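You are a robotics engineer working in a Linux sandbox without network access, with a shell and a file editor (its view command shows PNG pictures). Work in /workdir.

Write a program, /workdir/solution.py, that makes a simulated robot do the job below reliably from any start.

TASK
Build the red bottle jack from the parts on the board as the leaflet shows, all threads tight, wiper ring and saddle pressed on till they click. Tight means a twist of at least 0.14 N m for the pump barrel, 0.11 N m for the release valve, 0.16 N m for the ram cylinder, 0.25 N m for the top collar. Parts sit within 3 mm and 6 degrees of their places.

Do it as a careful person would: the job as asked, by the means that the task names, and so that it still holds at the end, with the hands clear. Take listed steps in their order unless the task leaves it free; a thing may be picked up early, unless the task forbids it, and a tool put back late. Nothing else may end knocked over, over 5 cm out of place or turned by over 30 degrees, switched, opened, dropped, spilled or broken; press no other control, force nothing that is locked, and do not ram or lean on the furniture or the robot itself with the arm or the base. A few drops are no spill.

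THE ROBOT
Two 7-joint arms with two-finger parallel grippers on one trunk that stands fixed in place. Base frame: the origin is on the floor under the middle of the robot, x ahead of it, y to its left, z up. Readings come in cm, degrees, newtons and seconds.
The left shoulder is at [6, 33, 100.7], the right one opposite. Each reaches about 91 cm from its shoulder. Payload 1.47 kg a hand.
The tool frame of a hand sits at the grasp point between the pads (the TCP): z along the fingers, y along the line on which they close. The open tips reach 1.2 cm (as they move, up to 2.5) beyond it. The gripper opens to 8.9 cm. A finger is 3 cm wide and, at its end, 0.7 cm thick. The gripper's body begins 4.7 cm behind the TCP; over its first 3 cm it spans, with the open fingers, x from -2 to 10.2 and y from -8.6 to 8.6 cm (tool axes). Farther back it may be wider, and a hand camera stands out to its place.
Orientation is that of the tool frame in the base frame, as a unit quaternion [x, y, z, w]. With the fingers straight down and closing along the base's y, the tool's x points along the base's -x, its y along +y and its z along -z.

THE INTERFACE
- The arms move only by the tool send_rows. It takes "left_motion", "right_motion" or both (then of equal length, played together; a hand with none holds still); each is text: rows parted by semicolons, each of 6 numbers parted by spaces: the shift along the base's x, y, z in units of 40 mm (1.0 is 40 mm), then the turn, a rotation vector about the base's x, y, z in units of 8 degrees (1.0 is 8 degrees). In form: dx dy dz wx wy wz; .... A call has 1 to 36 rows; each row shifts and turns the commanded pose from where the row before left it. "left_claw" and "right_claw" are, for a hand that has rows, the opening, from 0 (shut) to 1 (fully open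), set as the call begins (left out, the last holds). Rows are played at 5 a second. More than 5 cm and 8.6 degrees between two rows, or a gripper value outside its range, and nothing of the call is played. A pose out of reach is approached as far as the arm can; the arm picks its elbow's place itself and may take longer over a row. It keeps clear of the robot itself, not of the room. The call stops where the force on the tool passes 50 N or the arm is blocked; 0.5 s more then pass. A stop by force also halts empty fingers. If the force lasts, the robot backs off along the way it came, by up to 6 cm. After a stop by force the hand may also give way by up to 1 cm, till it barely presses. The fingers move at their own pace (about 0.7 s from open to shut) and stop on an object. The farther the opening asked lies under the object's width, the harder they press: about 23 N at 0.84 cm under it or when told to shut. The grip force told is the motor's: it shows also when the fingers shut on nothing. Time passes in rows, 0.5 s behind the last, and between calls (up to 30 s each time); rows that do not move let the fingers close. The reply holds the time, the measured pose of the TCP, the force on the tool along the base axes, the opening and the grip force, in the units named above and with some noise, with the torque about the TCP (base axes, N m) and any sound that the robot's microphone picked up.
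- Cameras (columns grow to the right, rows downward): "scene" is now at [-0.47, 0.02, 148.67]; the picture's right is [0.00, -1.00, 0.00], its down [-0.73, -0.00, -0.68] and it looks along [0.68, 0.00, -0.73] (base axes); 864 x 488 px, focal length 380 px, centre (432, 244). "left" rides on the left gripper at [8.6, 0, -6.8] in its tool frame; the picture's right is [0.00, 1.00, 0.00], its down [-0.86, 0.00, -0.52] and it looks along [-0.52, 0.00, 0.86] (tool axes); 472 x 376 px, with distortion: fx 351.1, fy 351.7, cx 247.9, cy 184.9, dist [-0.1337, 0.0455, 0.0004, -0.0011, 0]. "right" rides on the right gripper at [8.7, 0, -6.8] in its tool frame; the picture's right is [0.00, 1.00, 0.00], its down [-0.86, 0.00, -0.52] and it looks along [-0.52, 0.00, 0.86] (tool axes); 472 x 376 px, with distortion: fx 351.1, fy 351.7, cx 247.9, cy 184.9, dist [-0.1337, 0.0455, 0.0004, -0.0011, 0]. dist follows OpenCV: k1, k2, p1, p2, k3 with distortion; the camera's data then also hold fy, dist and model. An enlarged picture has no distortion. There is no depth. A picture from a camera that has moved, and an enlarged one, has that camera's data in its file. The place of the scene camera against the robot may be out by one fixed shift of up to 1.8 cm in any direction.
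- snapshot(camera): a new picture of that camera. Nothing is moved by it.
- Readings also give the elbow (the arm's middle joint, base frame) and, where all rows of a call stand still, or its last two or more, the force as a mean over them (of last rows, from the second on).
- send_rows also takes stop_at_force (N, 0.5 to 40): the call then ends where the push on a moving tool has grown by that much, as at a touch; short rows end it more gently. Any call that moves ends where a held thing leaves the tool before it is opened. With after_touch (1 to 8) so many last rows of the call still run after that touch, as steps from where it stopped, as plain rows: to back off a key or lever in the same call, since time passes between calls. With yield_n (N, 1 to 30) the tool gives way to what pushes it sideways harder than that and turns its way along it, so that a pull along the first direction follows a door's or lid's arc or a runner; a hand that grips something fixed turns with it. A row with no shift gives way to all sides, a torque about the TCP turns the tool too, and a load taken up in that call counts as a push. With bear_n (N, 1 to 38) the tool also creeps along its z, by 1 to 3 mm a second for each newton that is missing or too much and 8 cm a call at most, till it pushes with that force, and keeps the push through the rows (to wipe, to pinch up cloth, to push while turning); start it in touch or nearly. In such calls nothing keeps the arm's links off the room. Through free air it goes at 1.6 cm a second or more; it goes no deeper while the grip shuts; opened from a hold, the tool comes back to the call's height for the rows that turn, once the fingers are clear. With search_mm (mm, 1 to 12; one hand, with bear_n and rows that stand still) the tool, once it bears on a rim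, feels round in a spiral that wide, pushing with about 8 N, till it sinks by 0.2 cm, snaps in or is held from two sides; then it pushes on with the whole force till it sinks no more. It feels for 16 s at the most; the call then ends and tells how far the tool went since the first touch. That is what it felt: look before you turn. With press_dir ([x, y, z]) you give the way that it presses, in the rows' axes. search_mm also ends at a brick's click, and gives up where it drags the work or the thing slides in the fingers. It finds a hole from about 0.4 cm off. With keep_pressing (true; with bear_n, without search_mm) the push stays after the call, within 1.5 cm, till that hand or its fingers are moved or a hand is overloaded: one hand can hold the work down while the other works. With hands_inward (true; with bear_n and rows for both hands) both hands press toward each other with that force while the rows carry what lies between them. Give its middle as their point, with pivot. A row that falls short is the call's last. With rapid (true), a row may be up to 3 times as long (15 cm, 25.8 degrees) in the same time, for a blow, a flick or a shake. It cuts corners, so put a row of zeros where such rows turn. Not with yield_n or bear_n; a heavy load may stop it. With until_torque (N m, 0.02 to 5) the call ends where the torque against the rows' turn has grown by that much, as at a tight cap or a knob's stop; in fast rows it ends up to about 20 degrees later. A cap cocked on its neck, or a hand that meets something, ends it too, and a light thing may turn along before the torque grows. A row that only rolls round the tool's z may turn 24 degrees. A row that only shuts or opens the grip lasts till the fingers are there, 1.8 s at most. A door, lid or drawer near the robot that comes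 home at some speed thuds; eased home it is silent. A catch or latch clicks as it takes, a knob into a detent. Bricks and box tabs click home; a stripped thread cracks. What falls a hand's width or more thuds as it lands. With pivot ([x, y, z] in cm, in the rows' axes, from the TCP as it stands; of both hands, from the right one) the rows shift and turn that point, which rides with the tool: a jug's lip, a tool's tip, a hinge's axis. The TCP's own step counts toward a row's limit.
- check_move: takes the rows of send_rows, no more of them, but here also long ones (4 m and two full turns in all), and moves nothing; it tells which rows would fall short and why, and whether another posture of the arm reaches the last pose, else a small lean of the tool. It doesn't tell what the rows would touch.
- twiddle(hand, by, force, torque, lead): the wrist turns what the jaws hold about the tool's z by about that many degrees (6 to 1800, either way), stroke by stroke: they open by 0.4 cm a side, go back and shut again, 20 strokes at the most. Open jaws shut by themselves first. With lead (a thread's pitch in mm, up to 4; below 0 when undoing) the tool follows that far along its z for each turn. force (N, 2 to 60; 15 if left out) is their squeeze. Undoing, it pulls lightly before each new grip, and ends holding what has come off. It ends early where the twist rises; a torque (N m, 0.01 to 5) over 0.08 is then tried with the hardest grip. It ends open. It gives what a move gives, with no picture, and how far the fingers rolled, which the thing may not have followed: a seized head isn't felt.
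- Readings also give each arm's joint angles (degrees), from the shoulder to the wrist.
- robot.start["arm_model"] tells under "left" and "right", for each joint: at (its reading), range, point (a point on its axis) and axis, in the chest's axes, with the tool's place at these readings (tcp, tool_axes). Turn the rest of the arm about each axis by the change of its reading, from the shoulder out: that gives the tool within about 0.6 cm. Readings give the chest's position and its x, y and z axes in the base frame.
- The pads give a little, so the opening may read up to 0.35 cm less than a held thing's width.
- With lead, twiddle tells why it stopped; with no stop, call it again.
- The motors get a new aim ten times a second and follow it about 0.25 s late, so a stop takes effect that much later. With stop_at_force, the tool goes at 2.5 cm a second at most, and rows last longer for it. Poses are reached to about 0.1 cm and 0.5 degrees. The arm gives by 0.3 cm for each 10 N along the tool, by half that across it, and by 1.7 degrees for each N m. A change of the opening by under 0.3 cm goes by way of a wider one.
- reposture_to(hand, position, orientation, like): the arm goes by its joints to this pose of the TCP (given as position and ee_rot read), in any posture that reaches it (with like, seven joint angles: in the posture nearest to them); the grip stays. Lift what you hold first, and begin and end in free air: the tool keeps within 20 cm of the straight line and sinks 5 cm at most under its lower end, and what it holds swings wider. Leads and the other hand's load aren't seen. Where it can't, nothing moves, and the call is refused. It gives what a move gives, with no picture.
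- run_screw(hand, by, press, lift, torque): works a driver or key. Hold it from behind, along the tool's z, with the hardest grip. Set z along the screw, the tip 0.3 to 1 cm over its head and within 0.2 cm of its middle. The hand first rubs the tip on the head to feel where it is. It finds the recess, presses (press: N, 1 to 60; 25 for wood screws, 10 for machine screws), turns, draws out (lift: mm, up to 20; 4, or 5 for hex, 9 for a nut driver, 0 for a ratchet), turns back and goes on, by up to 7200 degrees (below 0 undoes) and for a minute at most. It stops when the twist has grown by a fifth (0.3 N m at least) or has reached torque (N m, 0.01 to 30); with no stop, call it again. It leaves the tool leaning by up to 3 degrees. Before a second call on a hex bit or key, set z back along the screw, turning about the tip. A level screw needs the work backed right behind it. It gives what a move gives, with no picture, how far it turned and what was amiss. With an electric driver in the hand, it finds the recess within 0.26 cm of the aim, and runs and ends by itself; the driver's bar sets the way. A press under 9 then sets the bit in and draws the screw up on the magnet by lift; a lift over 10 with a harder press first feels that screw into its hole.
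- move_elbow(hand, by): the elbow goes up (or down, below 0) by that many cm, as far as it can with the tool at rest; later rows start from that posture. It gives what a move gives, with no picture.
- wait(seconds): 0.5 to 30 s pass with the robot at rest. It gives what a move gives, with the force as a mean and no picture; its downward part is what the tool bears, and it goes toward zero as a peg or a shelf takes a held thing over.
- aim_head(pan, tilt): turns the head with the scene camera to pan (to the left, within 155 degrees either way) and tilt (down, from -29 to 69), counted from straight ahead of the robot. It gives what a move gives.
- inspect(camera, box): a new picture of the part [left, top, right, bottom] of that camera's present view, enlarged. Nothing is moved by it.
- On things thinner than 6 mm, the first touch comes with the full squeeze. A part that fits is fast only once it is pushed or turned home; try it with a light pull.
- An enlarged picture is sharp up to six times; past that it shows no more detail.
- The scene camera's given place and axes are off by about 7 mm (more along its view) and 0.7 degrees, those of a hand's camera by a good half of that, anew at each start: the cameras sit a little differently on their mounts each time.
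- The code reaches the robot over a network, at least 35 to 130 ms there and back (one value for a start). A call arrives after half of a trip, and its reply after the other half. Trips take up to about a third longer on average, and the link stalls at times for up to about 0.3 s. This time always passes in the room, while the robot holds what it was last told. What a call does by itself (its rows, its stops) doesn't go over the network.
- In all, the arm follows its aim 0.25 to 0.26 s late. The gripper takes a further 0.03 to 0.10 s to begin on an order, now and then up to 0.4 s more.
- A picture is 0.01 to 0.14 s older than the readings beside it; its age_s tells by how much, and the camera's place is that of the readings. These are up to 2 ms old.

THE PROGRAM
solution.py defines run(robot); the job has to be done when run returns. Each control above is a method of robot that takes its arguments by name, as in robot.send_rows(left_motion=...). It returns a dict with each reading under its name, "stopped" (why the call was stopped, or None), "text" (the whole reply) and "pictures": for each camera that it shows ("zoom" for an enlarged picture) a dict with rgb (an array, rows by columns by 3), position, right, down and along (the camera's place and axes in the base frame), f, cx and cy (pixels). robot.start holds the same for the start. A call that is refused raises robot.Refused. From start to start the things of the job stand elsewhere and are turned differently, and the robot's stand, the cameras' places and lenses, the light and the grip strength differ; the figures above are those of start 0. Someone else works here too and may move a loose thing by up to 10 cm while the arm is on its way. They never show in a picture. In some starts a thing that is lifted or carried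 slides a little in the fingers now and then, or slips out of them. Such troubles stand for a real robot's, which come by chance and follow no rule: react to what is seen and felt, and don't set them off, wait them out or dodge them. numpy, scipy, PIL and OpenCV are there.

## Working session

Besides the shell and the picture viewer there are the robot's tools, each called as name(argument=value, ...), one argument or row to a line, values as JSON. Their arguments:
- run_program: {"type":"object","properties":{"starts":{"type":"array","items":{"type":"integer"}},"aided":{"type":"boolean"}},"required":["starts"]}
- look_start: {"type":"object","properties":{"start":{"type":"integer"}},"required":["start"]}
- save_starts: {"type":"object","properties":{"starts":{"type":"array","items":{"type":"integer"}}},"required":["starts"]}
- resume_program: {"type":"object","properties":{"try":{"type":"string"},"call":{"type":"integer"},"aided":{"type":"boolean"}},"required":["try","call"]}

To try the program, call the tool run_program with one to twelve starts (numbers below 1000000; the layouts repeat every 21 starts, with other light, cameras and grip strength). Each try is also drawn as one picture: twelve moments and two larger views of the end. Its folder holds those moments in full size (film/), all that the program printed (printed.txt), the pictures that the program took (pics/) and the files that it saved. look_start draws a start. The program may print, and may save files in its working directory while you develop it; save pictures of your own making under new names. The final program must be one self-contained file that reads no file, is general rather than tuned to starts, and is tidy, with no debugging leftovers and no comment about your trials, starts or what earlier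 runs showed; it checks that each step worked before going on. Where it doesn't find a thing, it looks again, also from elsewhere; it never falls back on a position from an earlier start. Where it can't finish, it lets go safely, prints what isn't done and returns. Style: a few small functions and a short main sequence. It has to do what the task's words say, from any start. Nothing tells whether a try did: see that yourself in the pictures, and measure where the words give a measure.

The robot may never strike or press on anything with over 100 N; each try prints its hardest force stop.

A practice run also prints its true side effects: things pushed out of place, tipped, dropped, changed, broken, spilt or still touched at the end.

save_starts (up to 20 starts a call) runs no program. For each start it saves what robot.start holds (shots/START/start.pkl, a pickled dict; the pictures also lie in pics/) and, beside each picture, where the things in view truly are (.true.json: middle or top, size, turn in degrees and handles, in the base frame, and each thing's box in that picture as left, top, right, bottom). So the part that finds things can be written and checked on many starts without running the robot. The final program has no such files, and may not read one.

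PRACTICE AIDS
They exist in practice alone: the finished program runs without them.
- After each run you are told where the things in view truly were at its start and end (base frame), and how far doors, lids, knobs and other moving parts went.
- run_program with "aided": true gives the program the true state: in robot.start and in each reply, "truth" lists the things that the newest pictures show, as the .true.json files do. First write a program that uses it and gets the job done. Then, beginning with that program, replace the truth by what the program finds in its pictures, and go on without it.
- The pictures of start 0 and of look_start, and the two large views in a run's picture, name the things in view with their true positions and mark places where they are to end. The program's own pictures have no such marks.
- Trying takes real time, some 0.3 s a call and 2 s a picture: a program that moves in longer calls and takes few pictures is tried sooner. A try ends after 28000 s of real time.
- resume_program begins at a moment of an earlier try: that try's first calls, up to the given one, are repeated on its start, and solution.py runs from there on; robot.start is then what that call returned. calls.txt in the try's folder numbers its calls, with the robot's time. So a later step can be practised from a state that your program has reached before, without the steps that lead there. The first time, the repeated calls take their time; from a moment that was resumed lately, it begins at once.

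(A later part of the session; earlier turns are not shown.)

```bash
cd /workdir/dev; cat src/a_base.py src/b_parts.py src/c_arm.py
```

```text
"""Build the red bottle jack as its leaflet shows.

Lengths are in cm and angles in degrees. Poses are 4x4 matrices in the board frame: its origin is on
the board's top under the middle of the jack's base, x points to the back, y to the left and z up.
A part's own frame has its origin at its foot and z along its axis.
"""
import contextlib
import copy
import itertools
import re
from collections import namedtuple
from functools import cache, cached_property, partial

import cv2
import numpy as np
from scipy import ndimage, optimize
from scipy.spatial.transform import Rotation


class Trouble(Exception):
    """Something did not go as planned."""


# ---------------------------------------------------------------- geometry

UP = np.array([0.0, 0.0, 1.0])


def shift(x, y=0.0, z=0.0):
    xyz = np.stack(np.broadcast_arrays(x, y, z), -1)
    pose = np.tile(np.eye(4), xyz.shape[:-1] + (1, 1))
    pose[..., :3, 3] = xyz
    return pose


def turn(x=0.0, y=0.0, z=0.0):
    vector = np.stack(np.broadcast_arrays(x, y, z), -1)
    pose = np.tile(np.eye(4), vector.shape[:-1] + (1, 1))
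    matrix = Rotation.from_rotvec(vector.reshape(-1, 3), degrees=True).as_matrix()
    pose[..., :3, :3] = matrix.reshape(vector.shape + (3,))
    return pose


def inverse(pose):
    return np.linalg.inv(pose)


def carry(pose, points):
    """Points (n, 3) of a frame, as seen from outside; pose may be a stack of poses."""
    return np.asarray(points, float) @ np.swapaxes(pose[..., :3, :3], -1, -2) + pose[..., None, :3, 3]


def length(vectors):
    return np.sqrt(np.einsum('...i,...i', vectors, vectors))


def unit(vectors):
    return vectors / (length(vectors)[..., None] + 1e-9)


def wrap(angle):
    return (angle + 180) % 360 - 180


def heading(vector):
    return np.degrees(np.arctan2(vector[..., 1], vector[..., 0]))


def angle_between(a, b):
    return np.degrees(np.arccos(np.clip((unit(a) * unit(b)).sum(-1), -1, 1)))


def rotation_vector(pose):
    return Rotation.from_matrix(pose[..., :3, :3]).as_rotvec(degrees=True)


def lean_to(axis):
    """The shortest rotation vector that takes the vertical to this axis."""
    return unit(np.cross(UP, axis) + [1e-6, 0, 0]) * angle_between(UP, axis)[..., None]


def raised(pose, height):
    return shift(0, 0, height) @ pose


def swung(pose, centre, angle):
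    """The pose turned about the vertical through a point."""
    return shift(*centre) @ turn(z=angle) @ shift(*-centre) @ pose


def best(matches):
    """Of (score, thing) pairs, the one with the highest score."""
    return max(matches, key=lambda match: match[0])


def grid(*values):
    return [a.ravel() for a in np.meshgrid(*values, indexing='ij')]


@cache
def rounded_rectangle(x, y, radius, spacing):
    """Evenly spaced points round a widened rectangle, and the way outward at each."""
    angle = np.radians(np.r_[0:361:5] + 2.5)
    outward = np.c_[np.cos(angle), np.sin(angle), 0 * angle]
    corners = np.sign(outward) * [x, y, 0] + radius * outward
    run = np.r_[0, length(np.diff(corners, axis=0)).cumsum()]
    stops = np.linspace(0, run[-1], max(12, int(run[-1] / spacing)), endpoint=False)
    points = np.transpose([np.interp(stops, run, values) for values in corners.T])
    return points, unit(np.cross(np.roll(points, -1, 0) - np.roll(points, 1, 0), UP))


class Solid:
    """A box over the ranges x, y, z, widened sideways by a radius (so also a cylinder), with a bore along z."""

    def __init__(self, x, y, z, radius=0.0, bore=0.0, colour=None, bevel=0.1):
        low, high = np.array([np.broadcast_to(span, 2) for span in (x, y, z)], float).T
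        self.pose, self.half = shift(*(low + high) / 2), (high - low) / 2
        self.radius, self.bore, self.colour, self.bevel = radius, bore, colour, bevel
        self.size = self.half + [radius, radius, 0]

    def at(self, pose):
        moved = copy.copy(self)
        moved.pose = pose @ self.pose
        return moved

    def grown(self, margin):
        return Solid(*np.outer(self.half + margin * UP, (-1, 1)), self.radius + margin).at(self.pose)

    def local(self, points):
        return (points - self.pose[:3, 3]) @ self.pose[:3, :3]

    def distance(self, points, hollow=True):
        local = self.local(points)
        x, y, z = (np.abs(local) - self.half).T
        side = np.sqrt(x.clip(0) ** 2 + y.clip(0) ** 2) + np.maximum(x, y).clip(max=0) - self.radius
        if self.bore and hollow:
            side = np.maximum(side, self.bore - length(local[..., :2]))
        return np.sqrt(side.clip(0) ** 2 + z.clip(0) ** 2) + np.maximum(side, z).clip(max=0)

    def hides(self, points, eye, margin):
        start = self.local(points)
        ray, size = self.local(eye) - start + 1e-9, self.size + margin - 0.3 * self.bevel
        one, two = (-size - start) / ray, (size - start) / ray
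        enter, leave = np.minimum(one, two).max(1).clip(0), np.maximum(one, two).min(1).clip(max=1)
        if not self.half[:2].any():
            speed = length(ray[:, :2])
            nearest = -(start * ray)[:, :2].sum(1) / speed ** 2
            miss = length((start + nearest[:, None] * ray)[:, :2])
            chord = np.sqrt((size[0] ** 2 - miss ** 2).clip(0)) / speed
            enter, leave = np.maximum(enter, nearest - chord), np.minimum(leave, nearest + chord)
        widest = np.maximum(*[length((start + t[:, None] * ray)[:, :2]) for t in (enter, leave)])
        return (enter < leave) & ((widest > self.bore - margin) | (self.bore == 0))

    def rim(self, spacing):
        return rounded_rectangle(*self.half[:2], self.radius, spacing)

    def balls(self):
        """Rows (x, y, z, radius) of spheres that fill the solid."""
        radius = self.size.min()
        steps = [np.linspace(-room, room, 1 + int(np.ceil(1.6 * room / max(radius, 0.55) - 0.01))) for room in self.size - radius]
        centres = carry(self.pose, np.transpose(grid(*steps)))
        return np.c_[centres, np.full(len(centres), radius)]

    def outline(self, eye, spacing):
        """Points on the edges that are seen from the eye, and the way outward at each."""
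        eye, points, outward = self.local(eye), [], []
        walls = [(1, *self.rim(spacing))] + [(-1, *rounded_rectangle(0, 0, self.bore, spacing))] * (self.bore > 0)
        for (facing, rim, side), end in itertools.product(walls, (-UP, UP)):
            side, edge = facing * side, rim + end * self.half
            on_side, on_end = ((eye - edge) * side).sum(1), (eye - edge) @ end
            normal = unit(on_end[:, None] * side - on_side[:, None] * end) * np.sign(on_end)[:, None]
            rounding = np.where((on_side * on_end < 0)[:, None], normal - side - end, -0.8 * side)
            shown = (on_side > 0) | (on_end > 0)
            points.append((edge + self.bevel * (facing > 0) * rounding)[shown])
            outward.append(normal[shown])
        rim, _ = self.rim(self.size[0] / 15)
        bearing = np.angle(1 - (rim[:, 0] + 1j * rim[:, 1]) / (eye[0] + 1j * eye[1] + 1e-9))
        heights = np.arange(spacing / 2 - self.half[2], self.half[2] - spacing / 4, spacing)[:, None] * UP
        for sign in (-1, 1) * bool(np.ptp(bearing) < 2.5):
            foot = rim[np.argmax(sign * bearing)]
            points.append(foot + heights)
            outward.append(0 * heights + sign * unit(np.cross(UP, foot - eye)))
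        return carry(self.pose, np.vstack(points)), np.vstack(outward) @ self.pose[:3, :3].T


def distance(solids, points, far=3.0):
    """The signed distance from each point to the nearest solid, as far as it is under `far`."""
    flat = points.reshape(-1, 3)
    nearest, (x, y, z) = np.full(len(flat), far), flat.T.copy()
    low, high = flat.min(0, initial=np.inf), flat.max(0, initial=-np.inf)
    for solid in solids:
        extent = np.abs(solid.pose[:3, :3]) @ solid.size + far
        start, end = solid.pose[:3, 3] - extent, solid.pose[:3, 3] + extent
        if np.all(end > low) and np.all(start < high):
            near = np.flatnonzero((x > start[0]) & (x < end[0]) & (y > start[1]) & (y < end[1]) & (z < end[2]))
            nearest[near] = np.minimum(nearest[near], solid.distance(flat[near]))
    return nearest.reshape(points.shape[:-1])


def hidden(solids, points, eye, margin=-0.02):
    return np.any([solid.hides(points, eye, margin) for solid in solids] + [np.zeros(len(points), bool)], axis=0)


# ---------------------------------------------------------------- the parts and the board

BENCH, BENCH_EDGE = -1.4, -18.0


Heights = namedtuple('Heights', 'clear entry free seated')


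class Part:
    """A part's shape, and how it is fitted.

    It is held by the piece numbered `hold` and goes on the base at `y`. On the way down its foot passes these
    heights: clear of all below, at the entry of its seat, far enough in to be let go or screwed, and seated.
    Where the hand has too little room, it may be let go higher by one of the `drops`."""

    def __init__(self, name, pieces, heights, y=0.0, hold=-1, twist=0.0, clicks=False, drops=(0,), reversible=False, holder=None):
        self.name, self.pieces, self.heights, self.y = name, pieces, Heights(*heights), y
        self.twist, self.clicks, self.drops, self.reversible, self.holder = twist, clicks, drops, reversible, holder
        self.handle = pieces[hold]
        self.width, self.round = 2 * self.handle.size[1], self.handle.radius > 0
        self.height = max(piece.pose[2, 3] + piece.half[2] for piece in pieces)
        self.ends = np.outer((0, self.height), UP)
        self.spacing = np.clip(self.height / 12, 0.25, 0.5)
        self.skin = np.vstack([carry(piece.pose, piece.rim(0.9)[0] + z * UP) for piece in pieces
                               for z in np.linspace(-1, 1, 3 + int(2 * piece.half[2])) * piece.half[2]])

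    def middle(self, pose):
        return pose[..., :3, 3] + pose[..., :3, 2] * self.height / 2

    def reversed(self, pose):
        return pose @ shift(0, 0, self.height) @ turn(x=180)

    def solids(self, pose):
        return [piece.at(pose) for piece in self.pieces]


def tube(low, high, radius, bore, colour, bevel=0.12):
    return Solid(0, 0, (low, high), radius, bore, colour, bevel)


def post(x, y, long, wide, high, bore=0.0):
    return Solid((x - long / 2, x + long / 2), (y - wide / 2, y + wide / 2), (0, high), bore=bore)


PARTS = [
    Part('check valve', [tube(0.26, 0.38, 0.75, 0, 'yellow', 0), tube(1.42, 1.54, 0.75, 0, 'yellow', 0),
                         tube(0, 1.8, 0.74, 0, 'yellow', 0.2)],
         (3.4, 3.4, 2.9, 0.8), y=-5.2, drops=(0, 0.35, 0.6, 0.9), reversible=True),
    Part('pump barrel', [tube(0, 0.6, 0.78, 0.55, 'steel'), tube(0.6, 2.2, 1.2, 0.55, 'steel'), tube(2.2, 4.6, 1.03, 0.58, 'steel')],
         (3.4, 3.4, 3.24, 2.78), y=-5.2, twist=0.14),
    Part('pump plunger', [tube(0, 3.5, 0.52, 0, 'steel'), tube(3.5, 5.4, 0.83, 0, 'black', 0.25)],
         (7.4, 7.4, 5.5, 3.8), y=-5.2),
    Part('release valve', [tube(0, 2.5, 0.45, 0, 'steel'), Solid((-1.5, 1.5), (-0.3, 0.3), (2.5, 4.1), colour='yellow')],
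         (2.0, 2.0, 1.28, 0.83), y=5.2, twist=0.11, holder=shift(-8.5, 12.2) @ turn(z=90)),
    Part('ram cylinder', [tube(0, 11.2, 1.5, 1.15, 'steel')],
         (3.3, 3.3, 2.46, 2.0), twist=0.16, reversible=True),
    Part('tank seal', [tube(0, 0.6, 2.8, 2.42, 'black')],
         (13.2, 3.3, 2.6, 2.0), reversible=True, holder=shift(-8, 20.5, 1.2)),
    Part('oil tank', [tube(0, 9.6, 2.7, 2.43, 'red')],
         (13.2, 3.3, 2.6, 2.6), reversible=True),
    Part('ram', [tube(0, 14.2, 1.1, 0, 'steel'), tube(12.9, 14.2, 1.1, 0.58, 'steel')],
         (13.2, 13.2, 3.0, 2.0), hold=0, holder=shift(1, -12.8)),
    Part('top collar', [tube(0, 1.2, 2.8, 1.5, 'red'), tube(1.2, 2.5, 2.15, 1.15, 'red')],
         (16.25, 15.2, 12.7, 12.18), hold=0, twist=0.25),
    Part('wiper ring', [tube(0, 0.9, 1.6, 1.15, 'blue', 0.2)],
         (16.25, 16.25, 14.68, 14.68), clicks=True, reversible=True, holder=shift(-9.3, 4.5, 1.2)),
    Part('saddle', [tube(0, 1.3, 0.55, 0, 'steel'), tube(1.3, 2.3, 1.5, 0, 'black', 0.22)],
         (16.25, 16.25, 15.0, 15.0), clicks=True),
]
BASE = [Solid((-2.7, 2.7), (-5.8, 5.8), (0, 0.7), 1.2), Solid((-2.1, 2.1), (-5.45, 5.45), (0.7, 2), 1.2),
        Solid(0, 0, (2, 3.3), 2.35, 1.55), Solid(0, -5.2, (2, 3.4), 1.3, 0.83), Solid(0, 5.2, (1.99, 2), 0.55, bevel=0)]
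HOLDERS = [post(-9.3, -4, 2.3, 2.3, 1, 0.65), post(-8.5, -17.5, 3, 3, 0.4, 0.85), post(-8.5, -23.2, 2.5, 2.5, 1.8, 0.62),
           post(1, -12.8, 3.7, 3.7, 2, 1.2), post(1, 13, 4.5, 4.5, 1.2, 1.6), post(-8.5, 12.2, 2.5, 2.5, 1.4, 0.6),
           *[post(-9.3, 4.5 + y, 3.8, 0.8, 1.2) for y in (-1.1, 1.1)],
           *[post(-8, 20.5 + y, 6.2, 0.8, 1.2) for y in (-1.8, 1.8)],
           *[post(x, 0, 1, 10.4, 0.6) for x in (-4.5, 4.5)], *[post(0, y, 5, 1, 0.6) for y in (-7.6, 7.6)]]
BENCH_TOP = Solid((BENCH_EDGE, 80), (-150, 150), (BENCH - 5, BENCH))
BACK_OF_BENCH = Solid((27, 80), (-150, 150), (BENCH, 10))
BOARD = Solid((-13.5, 6.5), (-28, 28), (BENCH + 0.2, 0))
VICE = [Solid((-15.3, -6), (-49.5, -35.5), (BENCH, 0), 1.5), Solid((-15, -4.3), (-47.2, -37.8), (0, 5.6)),
        Solid((-18, -10.5), (-48.6, -36.4), (7, 11.3)), Solid((-23, -14), (-46, -39), (0, 9)),
        Solid((-24.3, -23.1), (-51, -34), (2.6, 3.8))]
ROOM_FOR_LEAFLET = Solid((-12, 8), (30, 85), (BENCH, 24))
LEAFLET = [Solid((-9.6, 9.6), (-21, 21), (BENCH, BENCH + 0.3)),
           Solid((0, 0.4), (-21, 21), (0, 30)).at(shift(-9.6, 0, BENCH) @ turn(y=28))]


# ---------------------------------------------------------------- the arms

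FINGERS_DOWN = turn(x=180)
OPEN = 8.9
LENS, LENS_AXIS = np.array([8.66, 0, -6.8]), np.array([-0.5168, 0, 0.8561])
UPPER_ARM, FOREARM, WRIST_OFFSET, HAND_LENGTH = 29.8, 35.1, 7.6, 24.7
FULL_STRETCH = 63.7


def tip_reach(opening):
    """How far the finger tips lie beyond the TCP: their linkage swings them forward as they close."""
    return np.sqrt(5.5 ** 2 - (opening / 2 - 0.9) ** 2) - 3.0


def hand_solids(opening, play=0.0):
    """The fingers with room to open by `play`, their linkage, the body, the camera and the wrist, in the tool frame."""
    tip, inner, outer = tip_reach(opening), opening / 2, (opening + play) / 2
    finger = [Solid((-1.5, 1.5), (inner, outer + 0.68), (tip - 4.1, tip)),
              Solid((-1.0, 1.0), (inner, outer + 1.4), (tip - 4.5, tip - 0.9)),
              Solid((-1.0, 1.0), (inner, outer + 2.3), (tip - 6, tip - 3.3)),
              Solid((-1.6, 1.6), (inner + 0.5, 5.8 + 0.72 * outer), (-9, tip - 4.8)),
              Solid((1.0, 2.7), (-4.2, 4.2), (-6.3, -4.6))]
    body = [Solid((-2.4, 2.4), (-5.2, 5.2), (-9.8, -5)), Solid((-3.8, 3.8), (-4.8, 4.8), (-15.5, -7.9)),
            Solid((7.2, 11.4), (-2.1, 2.1), (-10.2, -6)), Solid((4, 8), (-1.5, 1.5), (-12.5, -9.5)),
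            Solid((-5.7, -2.5), (-1.9, 1.9), (-12.4, -8.1)), Solid(0, 0, (-30, -13), 4.4)]
    return finger + [solid.at(turn(z=180)) for solid in finger] + body


@cache
def hand_balls(opening, play=0.0):
    """Rows (x, y, z, radius) of spheres that cover the hand, with the corners of its pads."""
    outer = (opening + play) / 2 + 0.6
    corners = grid((-1.42, 1.42), (-outer, -opening / 2, opening / 2, outer), tip_reach(opening), 0)
    return np.vstack([np.transpose(corners)] + [solid.balls() for solid in hand_solids(opening, play)])


def tool_pose(point, lean, roll):
    """The tool at a point, leaning by a level rotation vector, with its camera toward the heading `roll`."""
    return shift(*np.moveaxis(point, -1, 0)) @ turn(*np.moveaxis(lean, -1, 0)) @ turn(z=roll) @ FINGERS_DOWN


def viewing_pose(target, lean, roll, reach):
    """A tool pose whose camera looks at the target from so far away."""
    return tool_pose(target, lean, roll) @ shift(*-(LENS + np.multiply.outer(reach, LENS_AXIS)).T)


class Arm:
    """One arm: its last readings in the board frame, a model of its reach, and checked moves."""

    def __init__(self, robot, name):
        self.robot, self.name = robot, name
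        self.side = 1 if name == 'left' else -1
        self.from_robot = np.eye(4)
        self.mount = np.add(robot.start['chest position'], robot.start['arm_model'][name]['point'][0])
        self.reply = robot.start
        self.part = self.held = self.parked_joints = None
        self.sounds = []

    def reading(self, what):
        return np.array(self.reply[f'{self.name}_{what}'], float)

    @property
    def pose(self):
        pose = shift(*self.reading('position'))
        pose[:3, :3] = Rotation.from_quat(self.reading('ee_rot')).as_matrix()
        return self.from_robot @ pose

    @property
    def shoulder(self):
        return carry(self.from_robot, [self.mount])[0]

    @property
    def elbow(self):
        return carry(self.from_robot, [self.reading('elbow')])[0]

    @property
    def opening(self):
        return float(self.reading('gripper_width'))

    @property
    def force(self):
        return self.from_robot[:3, :3] @ self.reading('wrist_force')

    @property
    def foot(self):
        """Where the foot of the held part is."""
        return (self.pose @ self.held)[:3, 3]

    def posture(self, poses):
        """Wrist, elbow, stretch, and the last two joints' angles that the arm roughly takes at tool poses."""
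        axis = poses[..., :3, 2]
        back = poses[..., :3, 3] - HAND_LENGTH * axis
        elbow = self.shoulder
        for _ in range(2):
            inward = unit(np.cross(axis, np.cross(elbow - back, axis)))
            wrist = back + WRIST_OFFSET * inward
            stretch, line = length(wrist - self.shoulder), unit(wrist - self.shoulder)
            along = np.clip((UPPER_ARM ** 2 - FOREARM ** 2 + stretch ** 2) / (2 * stretch), -UPPER_ARM, UPPER_ARM)
            across = unit(np.cross(UP, line))
            out = np.cross(line, across)
            elbow = self.shoulder + along[..., None] * line + (np.sqrt(UPPER_ARM ** 2 - along ** 2) - 7)[..., None] * out
        roll = np.degrees(np.arctan2(-(inward * poses[..., :3, 1]).sum(-1), -(inward * poses[..., :3, 0]).sum(-1)))
        return wrist, elbow, stretch, angle_between(wrist - elbow, axis), roll

    def strain(self, poses):
        """Zero for easy poses, rising toward the arm's limits, and infinite beyond them."""
        _, _, stretch, bend, roll = self.posture(poses)
        excess = np.stack([(stretch - 61) / (FULL_STRETCH - 61), (28 - stretch) / 8, (np.abs(roll) - 135) / 28,
                           (55 - bend) / 25, (bend - 135) / 20]).clip(0)
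        return np.where(excess.max(0) > 1, np.inf, (excess ** 2).sum(0))

    def coordinates(self, pose):
        """Position, lean and roll of a pose; the roll is counted the way the last joint can turn."""
        lean = lean_to(-pose[:3, 2])
        roll = heading((turn(*-lean) @ pose)[:3, 0])
        middle = heading(pose[:3, 3] - self.shoulder) + self.posture(pose)[4]
        return np.r_[pose[:3, 3], lean, middle + wrap(roll - middle)]

    def path(self, stops, step=3.0, swing=7.5):
        """Closely spaced poses through the stops."""
        poses = [stops[0][None]]
        for a, b in itertools.pairwise(map(self.coordinates, stops)):
            d = b - a
            count = int(max(length(d[:3]) / step, 1.05 * np.hypot(length(d[3:6]), d[6]) / swing)) + 1
            while True:
                c = np.linspace(a, b, count + 1)
                leg = tool_pose(c[:, :3], c[:, 3:6], c[:, 6])
                if length(rotation_vector(leg[1:] @ inverse(leg[:-1]))).max() <= swing:
                    break
                count += 1
            poses.append(leg[1:])
        return np.concatenate(poses)

    def rows(self, poses):
        """The steps between poses, in the robot's axes and the rows' units."""
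        if self.posture(poses[1:])[2].max() > FULL_STRETCH + 0.6:
            raise Trouble(f'the {self.name} arm would have to stretch too far')
        poses = inverse(self.from_robot) @ poses
        return np.c_[np.diff(poses[:, :3, 3], axis=0) / 4, rotation_vector(poses[1:] @ inverse(poses[:-1])) / 8]

    def motion(self, rows):
        return {f'{self.name}_motion': ';'.join(' '.join(f'{v:.4f}' for v in row) for row in rows)}

    def send(self, rows, opening=None, **options):
        if opening is not None:
            options[f'{self.name}_claw'] = float(np.clip(opening / OPEN, 0, 1))
        self.listen(self.robot.send_rows(**self.motion(rows), **options))
        return self.reply['stopped']

    def listen(self, reply):
        self.reply = reply
        self.sounds += re.findall(r'\w+', ' '.join(re.findall(r'heard:(.*)', reply['text'])))

    def rest(self, rows=1, opening=None, **options):
        return self.send(np.zeros((rows, 6)), opening, **options)

    def within_reach(self, poses):
        """The poses, drawn toward the shoulder where they would stretch the arm too far."""
        for _ in range(3):
            excess = (self.posture(poses)[2] - FULL_STRETCH + 0.1).clip(0)
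            poses = shift(*(unit(self.shoulder - poses[..., :3, 3]).T * 1.1 * excess)[:2]) @ poses
        return poses

    def can_follow(self, poses):
        rows = self.rows(poses[np.linspace(0, len(poses) - 1, min(len(poses), 37)).round().astype(int)])
        try:
            return 'every row is in reach' in self.robot.check_move(**self.motion(rows))['text']
        except self.robot.Refused:
            return False

    def raise_elbow(self):
        """The elbow drifts sideways as the arm moves; keep it on top, clear of the bench."""
        across = unit(np.cross(UP, self.posture(self.pose)[0] - self.shoulder))
        if abs((self.elbow - self.shoulder) @ across) > 8:
            with contextlib.suppress(self.robot.Refused):
                self.listen(self.robot.move_elbow(hand=self.name, by=25))

    def reposture(self, pose):
        pose = inverse(self.from_robot) @ pose
        joints = self.reading('joint angles') if self.parked_joints is None else self.parked_joints
        trace('REPOSTURE', self.reading('joint angles'), joints)  # DEV
        self.listen(self.robot.reposture_to(hand=self.name, position=pose[:3, 3].tolist(), like=joints.tolist(),
                                            orientation=Rotation.from_matrix(pose[:3, :3]).as_quat().tolist()))

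    def follow(self, poses):
        rows = self.rows(poses)
        for some in np.array_split(rows, 1 + len(rows) // 15):
            self.raise_elbow()
            stopped = self.send(some)
            if stopped or 'out of reach' in self.reply['text']:
                raise Trouble(f'the {self.name} arm did not get there ({stopped or "out of reach"})')

    def go(self, *stops, step=3.0):
        poses = self.within_reach(self.path([self.pose, *stops], step))
        self.follow(np.vstack([[self.pose], poses[1:]]))
        if length((poses[-1] - self.pose)[:3, 3]) > 0.4:
            self.follow(self.path([self.pose, poses[-1]]))

    def feel(self, goal, force, step=0.4):
        """Go toward a pose, and tell whether something was touched on the way."""
        rows = self.rows(self.path([self.pose, goal], step))
        return any(self.send(rows[first:first + 36], stop_at_force=force) for first in range(0, len(rows), 36))

    def solids(self):
        links = [Solid(0, 0, (-5, length(end - self.elbow) + 5), 5.5).at(shift(*self.elbow) @ turn(*lean_to(end - self.elbow)))
                 for end in (self.shoulder, self.posture(self.pose)[0])]
        return links + [solid.at(self.pose) for solid in hand_solids(self.opening)]

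    def settle(self, goal, point=(0, 0, 2.5), within=0.06):
        """Correct what the joints' friction leaves over at a point of the tool; tell whether something was touched."""
        for gain in (1, 0.8, 0.6, 0.6, 0.6, 0.6):
            if length(carry(goal, [point]) - carry(self.pose, [point]))[0] < within:
                break
            if self.send(gain * self.rows(self.path([self.pose, goal], 0.3)), stop_at_force=6):
                return True
        return False

    def parking_pose(self, work):
        """Beside the robot and out of the other arm's way, with the hand's camera on the work."""
        bearing = heading(self.shoulder - work) - 25 * self.side
        lean = carry(turn(z=bearing), [[0, 30, 0]])[0]
        return self.within_reach(viewing_pose(work + 4 * UP, lean, bearing, 60))
```

```bash
cd /workdir/dev; cat src/d_view.py src/e_fit.py src/f_find.py
```

```text
# ---------------------------------------------------------------- pictures

def sample(image, pixels):
    """The image's values at pixel coordinates (..., 2), interpolated."""
    flat = pixels.reshape(-1, 2).astype('f4')
    padded = np.resize(flat, (-(-max(len(flat), 1) // 1024), 1024, 2))
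    values = cv2.remap(image, padded, None, cv2.INTER_LINEAR, borderMode=cv2.BORDER_REPLICATE)
    return values.reshape((-1,) + image.shape[2:])[:len(flat)].reshape(pixels.shape[:-1] + image.shape[2:])


class View:
    """A picture without lens distortion, and the pose of the camera that took it."""

    def __init__(self, camera, picture):
        self.camera = camera
        self.focal = np.array([picture['f'], picture.get('fy', picture['f'])])
        self.centre = np.array([picture['cx'], picture['cy']]) - 0.5
        self.rgb = np.ascontiguousarray(picture['rgb'])
        self.matrix = np.vstack([np.c_[np.diag(self.focal), self.centre], UP])
        if 'dist' in picture:
            self.rgb = cv2.undistort(self.rgb, self.matrix, np.array(picture['dist'], float))
        self.given = np.eye(4)
        self.given[:3] = np.transpose([picture[key] for key in ('right', 'down', 'along', 'position')])
        self.pose = self.given
        self.blockers, self.board_colour = [], None

    @cached_property
    def tones(self):
        """Brightness and two colour differences, weighted so that a shadow counts less than a change of colour."""
        mix = np.array([[0.3, 0.4, 0.3], [1.5, -1.5, 0], [1, 1, -2]], 'f4')
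        return cv2.GaussianBlur(self.rgb.astype('f4') @ mix.T, (0, 0), 0.7)

    @cached_property
    def colours(self):
        return colour_layers(self)

    @cached_property
    def unblocked(self):
        mask = np.ones(self.rgb.shape[:2], 'u1')
        for solid in self.blockers:
            corners = carry(solid.pose, np.transpose(grid(*[(-1, 1)] * 3)) * (solid.size + 0.15))
            if ((corners - self.eye) @ self.pose[:3, 2]).min() > 1:
                cv2.fillConvexPoly(mask, cv2.convexHull(self.pixels(corners).astype('i4')), 0)
        return mask

    def shows(self, points, others=()):
        inside = (np.abs(self.pixels(points) / self.rgb.shape[1::-1] - 0.5) < 0.485).all(1)
        solids = [*others, *self.blockers]
        if solids and inside.any():
            middle = points.mean(0)
            way = unit(self.eye - middle)
            aside = length(np.cross([solid.pose[:3, 3] for solid in solids] - middle, way)) - length(points - middle).max()
            near = itertools.compress(solids, aside < length(np.array([solid.size for solid in solids])))
            inside[inside] = ~hidden(near, points[inside] + 0.25 * way, self.eye, 0.1)
        return inside

    @property
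    def eye(self):
        return self.pose[:3, 3]

    def pixels(self, points):
        local = (points - self.eye) @ self.pose[:3, :3]
        return local[..., :2] / np.maximum(local[..., 2:], 0.1) * self.focal + self.centre

    def local_rays(self, pixels):
        flat = (pixels - self.centre) / self.focal
        return unit(np.concatenate([flat, np.ones_like(flat[..., :1])], -1))

    def rays(self, pixels):
        return self.local_rays(pixels) @ self.pose[:3, :3].T


def find_board(view):
    """The board's rough pose from one picture: a red base with a grey ring, on a yellow board."""
    red, green, blue = np.moveaxis(np.log(view.rgb.astype('f4') + 12), -1, 0)
    is_red = (red - green > 0.55) & (green - blue < 0.3)
    yellow = np.clip((green - blue - 0.22) * 6, -1, 1) * (red - green < 0.45)
    maps = cv2.GaussianBlur(np.dstack([is_red * 2 - 1, yellow]).astype('f4'), (0, 0), 1.2)
    x, y = grid(np.arange(-17.25, 10), np.arange(-31.5, 32))
    on_base, by_base = (abs(x) < 3.5) & (abs(y) < 6.6), (abs(x) < 6.5) & (abs(y) < 9.5)
    on_ring, on_board = abs(np.hypot(x, y) - 1.95) < 0.4, (abs(x + 3.5) < 10) & (abs(y) < 28)
    points = np.c_[x, y, 2.0 * on_base + 1.3 * on_ring]
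    weights = np.c_[np.where(on_base & ~on_ring, 4, -2 * by_base), np.where(on_board, 1, -1.5) * ~by_base]

    def poses(ray, depth, yaw):
        return shift(*np.moveaxis(view.eye + np.multiply.outer(depth, ray) - 2 * UP, -1, 0)) @ turn(z=yaw)

    def score(pose):
        return (sample(maps, view.pixels(carry(pose, points))) * weights).sum((-1, -2)) / np.abs(weights).sum()

    _, _, stats, middles = cv2.connectedComponentsWithStats(is_red.astype('u1'))
    guesses = []
    for area, middle in zip(stats[1:, cv2.CC_STAT_AREA], middles[1:]):
        depth = view.focal[0] * np.sqrt(75 / area)
        if 40 < depth < 180:
            guesses.extend(poses(view.rays(middle), *grid(depth * np.arange(0.7, 1.4, 0.06), np.arange(0, 360, 7.5))))
    if not guesses:
        return None
    best = guesses[np.argmax([score(pose) for pose in guesses])]
    found = optimize.minimize(lambda v: -score(best @ shift(*v[:3]) @ turn(z=v[3])), np.zeros(4), method='Nelder-Mead',
                              options={'initial_simplex': 2 * np.eye(5, 4)})
    trace('board score', -found.fun)  # DEV
    return best @ shift(*found.x[:3]) @ turn(z=found.x[3]) if -found.fun > 0.3 else None


def calibrate(views):
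    """How each camera truly sits on its mount: the rays to features seen twice have to meet."""
    sift = cv2.SIFT_create(nfeatures=1200, contrastThreshold=0.015, enable_precise_upscale=True)
    found = [sift.detectAndCompute(cv2.cvtColor(view.rgb, cv2.COLOR_RGB2GRAY), None) for view in views]
    rays = [view.local_rays(cv2.KeyPoint_convert(points)) for view, (points, _) in zip(views, found)]
    matches = [(i, j, rays[i][best.queryIdx], rays[j][best.trainIdx])
               for i, j in itertools.combinations(range(len(views)), 2) if length(views[i].eye - views[j].eye) > 3
               for best, second in cv2.BFMatcher().knnMatch(found[i][1], found[j][1], k=2)
               if best.distance < 0.75 * second.distance]
    first, second, first_rays, second_rays = map(np.array, zip(*matches))
    cameras, which = np.unique([view.camera for view in views], return_inverse=True)
    poses = np.array([view.pose for view in views])

    def mounts(values):
        values = values.reshape(-1, 6).T
        return shift(*values[:3]) @ turn(*values[3:])

    def misses(values, chosen=slice(None)):
        true = poses @ mounts(values)[which]
        one, two = true[first[chosen]], true[second[chosen]]
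        a = np.einsum('nij,nj->ni', one[:, :3, :3], first_rays[chosen])
        b = np.einsum('nij,nj->ni', two[:, :3, :3], second_rays[chosen])
        between, normal = two[:, :3, 3] - one[:, :3, 3], np.cross(a, b)
        miss = (between * normal).sum(1) / np.hypot(length(np.cross(between, a)), length(np.cross(between, b)))
        depth = (np.cross(between, b) * normal).sum(1) / (length(normal) ** 2 + 1e-12)
        return 350 * miss, one[:, 2, 3] + depth * a[:, 2]

    values = np.zeros(6 * len(cameras))
    for limit in (16, 6, 2, 1):
        miss, height = misses(values)
        good = (np.abs(miss) < limit) & (np.abs(height - 4) < 13)
        values = optimize.least_squares(lambda v: np.r_[misses(v, good)[0], np.tile(0.05 * v, 60)], values,
                                        loss='cauchy', f_scale=limit / 4).x
    trace('calibration', good.sum(), len(good), misses(values, good)[0].std(), values)  # DEV
    return dict(zip(cameras, mounts(values)))


# ---------------------------------------------------------------- fitting shapes to pictures

LEVEL, UPRIGHT = np.eye(6)[[0, 1, 5]], np.eye(6)[[0, 1, 2, 5]]


def visible_edges(pieces, pose, view, others, spacing):
    """Points of a shape's outline that a view can show, and the way outward at each, in the shape's frame."""
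    eye = carry(inverse(pose), [view.eye])[0]
    points, outward = map(np.vstack, zip(*[piece.outline(eye, spacing) for piece in pieces]))
    seen = ~hidden(pieces, points, eye)
    seen[seen] = view.shows(carry(pose, points[seen]), others)
    return points[seen], outward[seen]


def nearest_edges(view, points, outward, reach):
    """For each point of an outline, how far outward the picture has an edge, and how clear that is."""
    step = np.maximum(0.6 * length(points - view.eye)[:, None] / view.focal[0], reach / 5)
    middle = view.pixels(points)
    across = view.pixels(points + step * outward) - middle
    along = view.pixels(points + step * unit(np.cross(outward, points - view.eye))) - middle
    line = (middle[:, None] + np.arange(-13, 14)[:, None] * across[:, None]).astype('f4')
    tones = sum(sample(view.tones, line + side * along[:, None].astype('f4')) for side in (-1.5, 1.5))
    slope = length(tones[:, 4:] + tones[:, 3:-1] - tones[:, 1:-3] - tones[:, :-4]) / (tones[..., :1].mean(1) + 40)
    before, here, after = slope[:, :-2], slope[:, 1:-1], slope[:, 2:]
    clear = (here > before) * (here >= after) * here ** 2 / (here * slope.max(1, keepdims=True) + 0.15 ** 2)
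    best = np.arange(len(points)), (clear * np.exp(-np.arange(-10, 11) ** 2 / 50)).argmax(1)
    between = (after[best] - before[best]) / (4 * here[best] - 2 * before[best] - 2 * after[best] + 1e-9)
    return (best[1] - 10 + between.clip(-1, 1)) * step[:, 0], clear[best]


def fit(pieces, pose, views, others, reaches, spacing, freedom=np.eye(6), doubt=6.0):
    """Move a shape from a guess till its outline lies on the pictures' edges; gives (the share that does, the pose).

    Each round looks for edges within one of the reaches. The rows of freedom are the twists it may use.
    The share counts a length `doubt` of outline as missed, so that a glimpse proves little."""
    centre = [np.mean([piece.pose[:3, 3] for piece in pieces], axis=0)]
    for count, reach in enumerate(reaches):
        if count % 3 == 0:
            edges = [(view, *visible_edges(pieces, pose, view, others, spacing)) for view in views]
        placed = [(view, carry(pose, points), outward @ pose[:3, :3].T) for view, points, outward in edges if len(points)]
        if not placed:
            return 0.0, pose
        points, outward, offset, clear = map(np.concatenate, zip(*[(*edge[1:], *nearest_edges(*edge, reach)) for edge in placed]))
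        middle = carry(pose, centre)[0]
        effect, change = np.c_[outward, np.cross(points - middle, outward)] @ freedom.T, np.zeros(len(freedom))
        for scale in (2, 1, 0.5, 0.4):
            weight = clear / (1 + ((offset - effect @ change) / (scale * reach)) ** 2) ** 2
            change = np.linalg.solve(effect.T * weight @ effect + 0.2 * np.eye(len(change)), effect.T * weight @ offset)
        twist = change @ freedom
        pose = shift(*middle + twist[:3]) @ turn(*np.degrees(twist[3:])) @ shift(*-middle) @ pose
    fit.last = carry(inverse(pose), points), outward @ pose[:3, :3], offset - effect @ change, clear  # DEV
    return np.sum(clear * np.exp(-0.5 * ((offset - effect @ change) / (0.8 * reach)) ** 2)) / (len(points) + doubt / spacing), pose


# ---------------------------------------------------------------- finding things

COLOURS = ('red', 'blue', 'yellow', 'steel', 'black')
FIELD = np.array([[-21.0, -42.0, BENCH], [27.0, 42.0, 15.0]])
CELL = 0.3
GROUND = np.dstack(np.meshgrid(*[np.arange(low, high - 0.01, CELL) for low, high in FIELD.T[:2]], [0], indexing='ij'))


def ramp(values, low, high):
    return np.clip((values - low) / (high - low), 0, 1)


def colour_layers(view):
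    """How well each pixel fits each of the parts' colours, judged against the board's own colour."""
    red, green, blue = np.moveaxis(np.log(cv2.GaussianBlur(view.rgb.astype('f4'), (0, 0), 1) + 12) - view.board_colour, -1, 0)
    reddish, yellowish, light = red - green, green - blue, (red + green) / 2
    is_blue = ramp(red - blue, -0.65, -0.85)
    grey = ramp(red - blue, 0, -0.5) * (1 - is_blue)
    layers = [ramp(reddish, 0.22, 0.45), is_blue, ramp(red - blue, 0.06, 0.2) * (yellowish > 0), grey, grey * ramp(light, 0, -0.9)]
    return (255 * np.dstack(layers)).astype('u1')


def sweep(views, pictures, heights, cell):
    """For each height, the sum of the views' pictures as they fall on that level of the field."""
    rows, columns, _ = np.rint(np.ptp(FIELD, axis=0) / cell).astype(int)
    pictures = [picture * view.unblocked[..., None] for view, picture in zip(views, pictures)]
    for z in heights:
        level = np.array([[0, cell, FIELD[0, 0]], [cell, 0, FIELD[0, 1]], [0, 0, z], [0, 0, 1]])
        yield sum(cv2.warpPerspective(picture, view.matrix @ inverse(view.pose)[:3] @ level, (columns, rows),
                                      flags=cv2.INTER_LINEAR | cv2.WARP_INVERSE_MAP).astype('f4', copy=False)
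                  for view, picture in zip(views, pictures))


def colour_volume(views):
    """For each colour and each point of the field, the share of the views that show that colour there."""
    pictures = (np.dstack([view.colours, view.unblocked]) for view in views)
    levels = sweep(views, pictures, np.arange(*FIELD[:, 2], CELL), CELL)
    return np.stack([np.moveaxis(level[..., :-1] / (level[..., -1:] + 0.3), -1, 0).astype('u1') for level in levels], axis=1)


def fine_detail(view):
    """A picture's pattern at the scale of a few mm, evened out in strength, and its power."""
    scale = view.focal[0] / length(view.eye)
    smooth = cv2.GaussianBlur(np.log(view.rgb.astype('f4') + 12), (0, 0), 0.08 * scale)
    detail = smooth - cv2.GaussianBlur(smooth, (0, 0), 0.3 * scale)
    detail /= np.sqrt(cv2.GaussianBlur(length(detail) ** 2, (0, 0), 0.3 * scale) + 0.02 ** 2)[..., None]
    return np.dstack([detail, length(detail) ** 2])


def relief(views):
    """The height of each cell of the field: the level at which the views' fine detail agrees best."""
    heights, agreement = np.arange(BENCH, 6, 0.2), []
    for level in sweep(views, map(fine_detail, views), heights, CELL / 2):
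        joint, own = (cv2.GaussianBlur(power, (0, 0), 2)[::2, ::2] for power in (length(level[..., :3]) ** 2, level[..., 3]))
        agreement.append((joint - own) / (own + 1))
    return ndimage.median_filter(np.where(np.max(agreement, 0) > 1.2, heights[np.argmax(agreement, 0)], BENCH), 5)


def resting_places(fixtures):
    """The heights on which a part may rest, each with the cells of the field where it can."""
    x, y, _ = np.moveaxis(GROUND, -1, 0)
    free = (x > BENCH_EDGE) & (x < 22) & (np.abs(y) < 40) & (distance(fixtures + BASE, GROUND + 0.1 * UP) > 0.3)
    beyond = np.abs(BOARD.local(GROUND))[..., :2] - BOARD.half[:2]
    beyond = beyond.max(-1)
    return [(BENCH, free & (beyond > 0)), (0, free & (beyond < 1.5)),
            (1.2, free & (distance(HOLDERS, GROUND + UP) < 1.8)), (2, distance(BASE, GROUND + UP) < 0)]


def likely_poses(part, volume, places, tilt, headings):
    """The poses of one tilt at which the part's shape matches a lump of its colours, as (score, pose)."""
    size = np.max([piece.size for piece in part.pieces], axis=0) * [1, 1, 0] + 0.7
    points = np.random.default_rng(0).uniform(-size, size + part.height * UP, (4000, 3))
    gaps = np.array([piece.distance(points, hollow=piece.bore > part.height) for piece in part.pieces])
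    inside, around = np.flatnonzero(gaps.min(0) < -0.08)[:40], np.flatnonzero(np.abs(gaps.min(0) - 0.45) < 0.2)[:80]
    colours = np.array([COLOURS.index(piece.colour) for piece in part.pieces])[gaps.argmin(0)]
    rows, columns, margin = *volume.shape[2:], int(8.5 / CELL)
    padded = {colour: np.pad(volume[colour], ((0, 20), (margin, margin), (margin, margin)), 'edge') for colour in set(colours)}

    def mean(pose, chosen):
        both = carry(pose, np.vstack([points[chosen], points[chosen] * [-1, -1, 1]]))
        cells = np.rint((both - BENCH * UP) / CELL).astype(int) + [margin, margin, 0]
        above = [padded[colour][z, x:x + rows, y:y + columns] for colour, (x, y, z) in zip(np.tile(colours[chosen], 2), cells) if z > 0]
        return sum(above, np.zeros((rows, columns), 'u2')) / (255 * len(above))

    found = []
    for turned in turn(z=np.arange(headings) * 360 / headings + 90) @ turn(y=tilt) @ shift(0, 0, -part.height / 2):
        for floor, area in places:
            pose = raised(turned, floor - carry(turned, points[gaps.min(0) < 0])[:, 2].min())
            match = (mean(pose, inside) - 0.95 * mean(pose, around)) * area
            peaks = (match == cv2.dilate(match, np.ones((7, 7)))) & (match > 0.25 * match.max())
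            order = np.argsort(-match[peaks])[:12]
            found += zip(match[peaks][order], shift(*GROUND[peaks][order].T) @ pose)
    return found


def colour_contrast(part, pose, views, others):
    """How much better the part's colours fit just inside its outline than just outside."""
    steps = [np.zeros(1)]
    for view in views:
        points, outward = visible_edges(part.pieces, pose, view, others, 0.4)
        eye = carry(inverse(pose), [view.eye])[0]
        if len(points):
            colour = np.array([COLOURS.index(piece.colour) for piece in part.pieces])[
                np.argmin([piece.distance(points - 0.15 * outward) for piece in part.pieces], axis=0)]
            inner, outer = (sample(view.colours, view.pixels(carry(pose, points + step * outward))) / 255 for step in (-0.18, 0.3))
            against_air = ~hidden(part.pieces, points + 0.3 * outward + 9 * unit(points - eye), eye)
            steps.append((inner - outer)[np.arange(len(points)), colour][against_air])
    return np.concatenate(steps).mean()


def square(part, pose):
    """The nearest pose in which the part stands upright or lies level."""
    lean, middle = lean_to(pose[:3, 2]), part.middle(pose)
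    return shift(*middle) @ turn(*unit(lean) * 90 * np.rint(length(lean) / 90) - lean) @ shift(*-middle) @ pose


def match(part, guess, views, others, reaches, freedom=np.eye(6), doubt=6.0):
    """Fit a part from a guess; gives (a score in which edges and colours count, the pose)."""
    share, pose = fit(part.pieces, guess, views, others, reaches, part.spacing, freedom, doubt)
    return share + min(colour_contrast(part, pose, views, others), 0.5), pose


def refine(part, guess, views, others):
    """Match a part at rest: it has to touch something, and most likely stands upright or lies level."""
    score, pose = match(part, guess, views, others, (0.5, 0.4, 0.3, 0.2, 0.15, 0.1))
    squared_score, squared = match(part, square(part, pose), views, others, (0.2, 0.15, 0.1), UPRIGHT)
    score, pose = best([(score, pose), (squared_score + 0.05, squared)])
    gap = distance(others, carry(pose, part.skin)).min()
    return score - 0.5 * ramp(abs(gap), 0.15, 0.7), pose


def dropped(part, pose, others):
    """The pose moved up or down a little, till the part just rests on something."""
    lifts = np.arange(-1.5, 0.5, 0.05)
    gaps = distance(others, carry(raised(pose, lifts), part.skin)).min(1)
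    return raised(pose, lifts[np.argmax(gaps > -0.04)]) if gaps.max() > -0.04 else pose


def alike(part, pose, other):
    return length(part.middle(pose) - part.middle(other)) < 1 and angle_between(pose[:3, 2], other[:3, 2]) < 35


def distinct(part, matches):
    """The poses of (score, pose) matches, best first, without those that repeat a better one."""
    kept = []
    for _, pose in sorted(matches, key=lambda match: -match[0]):
        if not any(alike(part, pose, other) for other in kept):
            kept.append(pose)
            yield pose


def search(part, views, volume, places, others):
    """The best matches of a resting part in the views, as (score, pose)."""
    guesses, rough = [part.holder] * (part.holder is not None), []
    for tilt, headings, count in ((0, 1, 8), (180, 1, 3), (25, 8, 3), (55, 12, 4), (88, 16 + 2 * int(part.height), 8)):
        poses = distinct(part, likely_poses(part, volume, places, tilt, headings))
        guesses += itertools.islice((pose for pose in poses if distance(others, part.middle(pose)) > 0.2), count)
    for guess in guesses:
        useful = [view for view in views if view.shows(part.middle(guess)[None], others)[0]][:10]
        share, pose = fit(part.pieces, dropped(part, guess, others), useful, (), (0.6, 0.4, 0.2), 1.5 * part.spacing, LEVEL)
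        rough.append((share + min(colour_contrast(part, pose, useful, ()), 0.5), pose))
    return [refine(part, pose, views, others) for pose in itertools.islice(distinct(part, rough), 6)]
```

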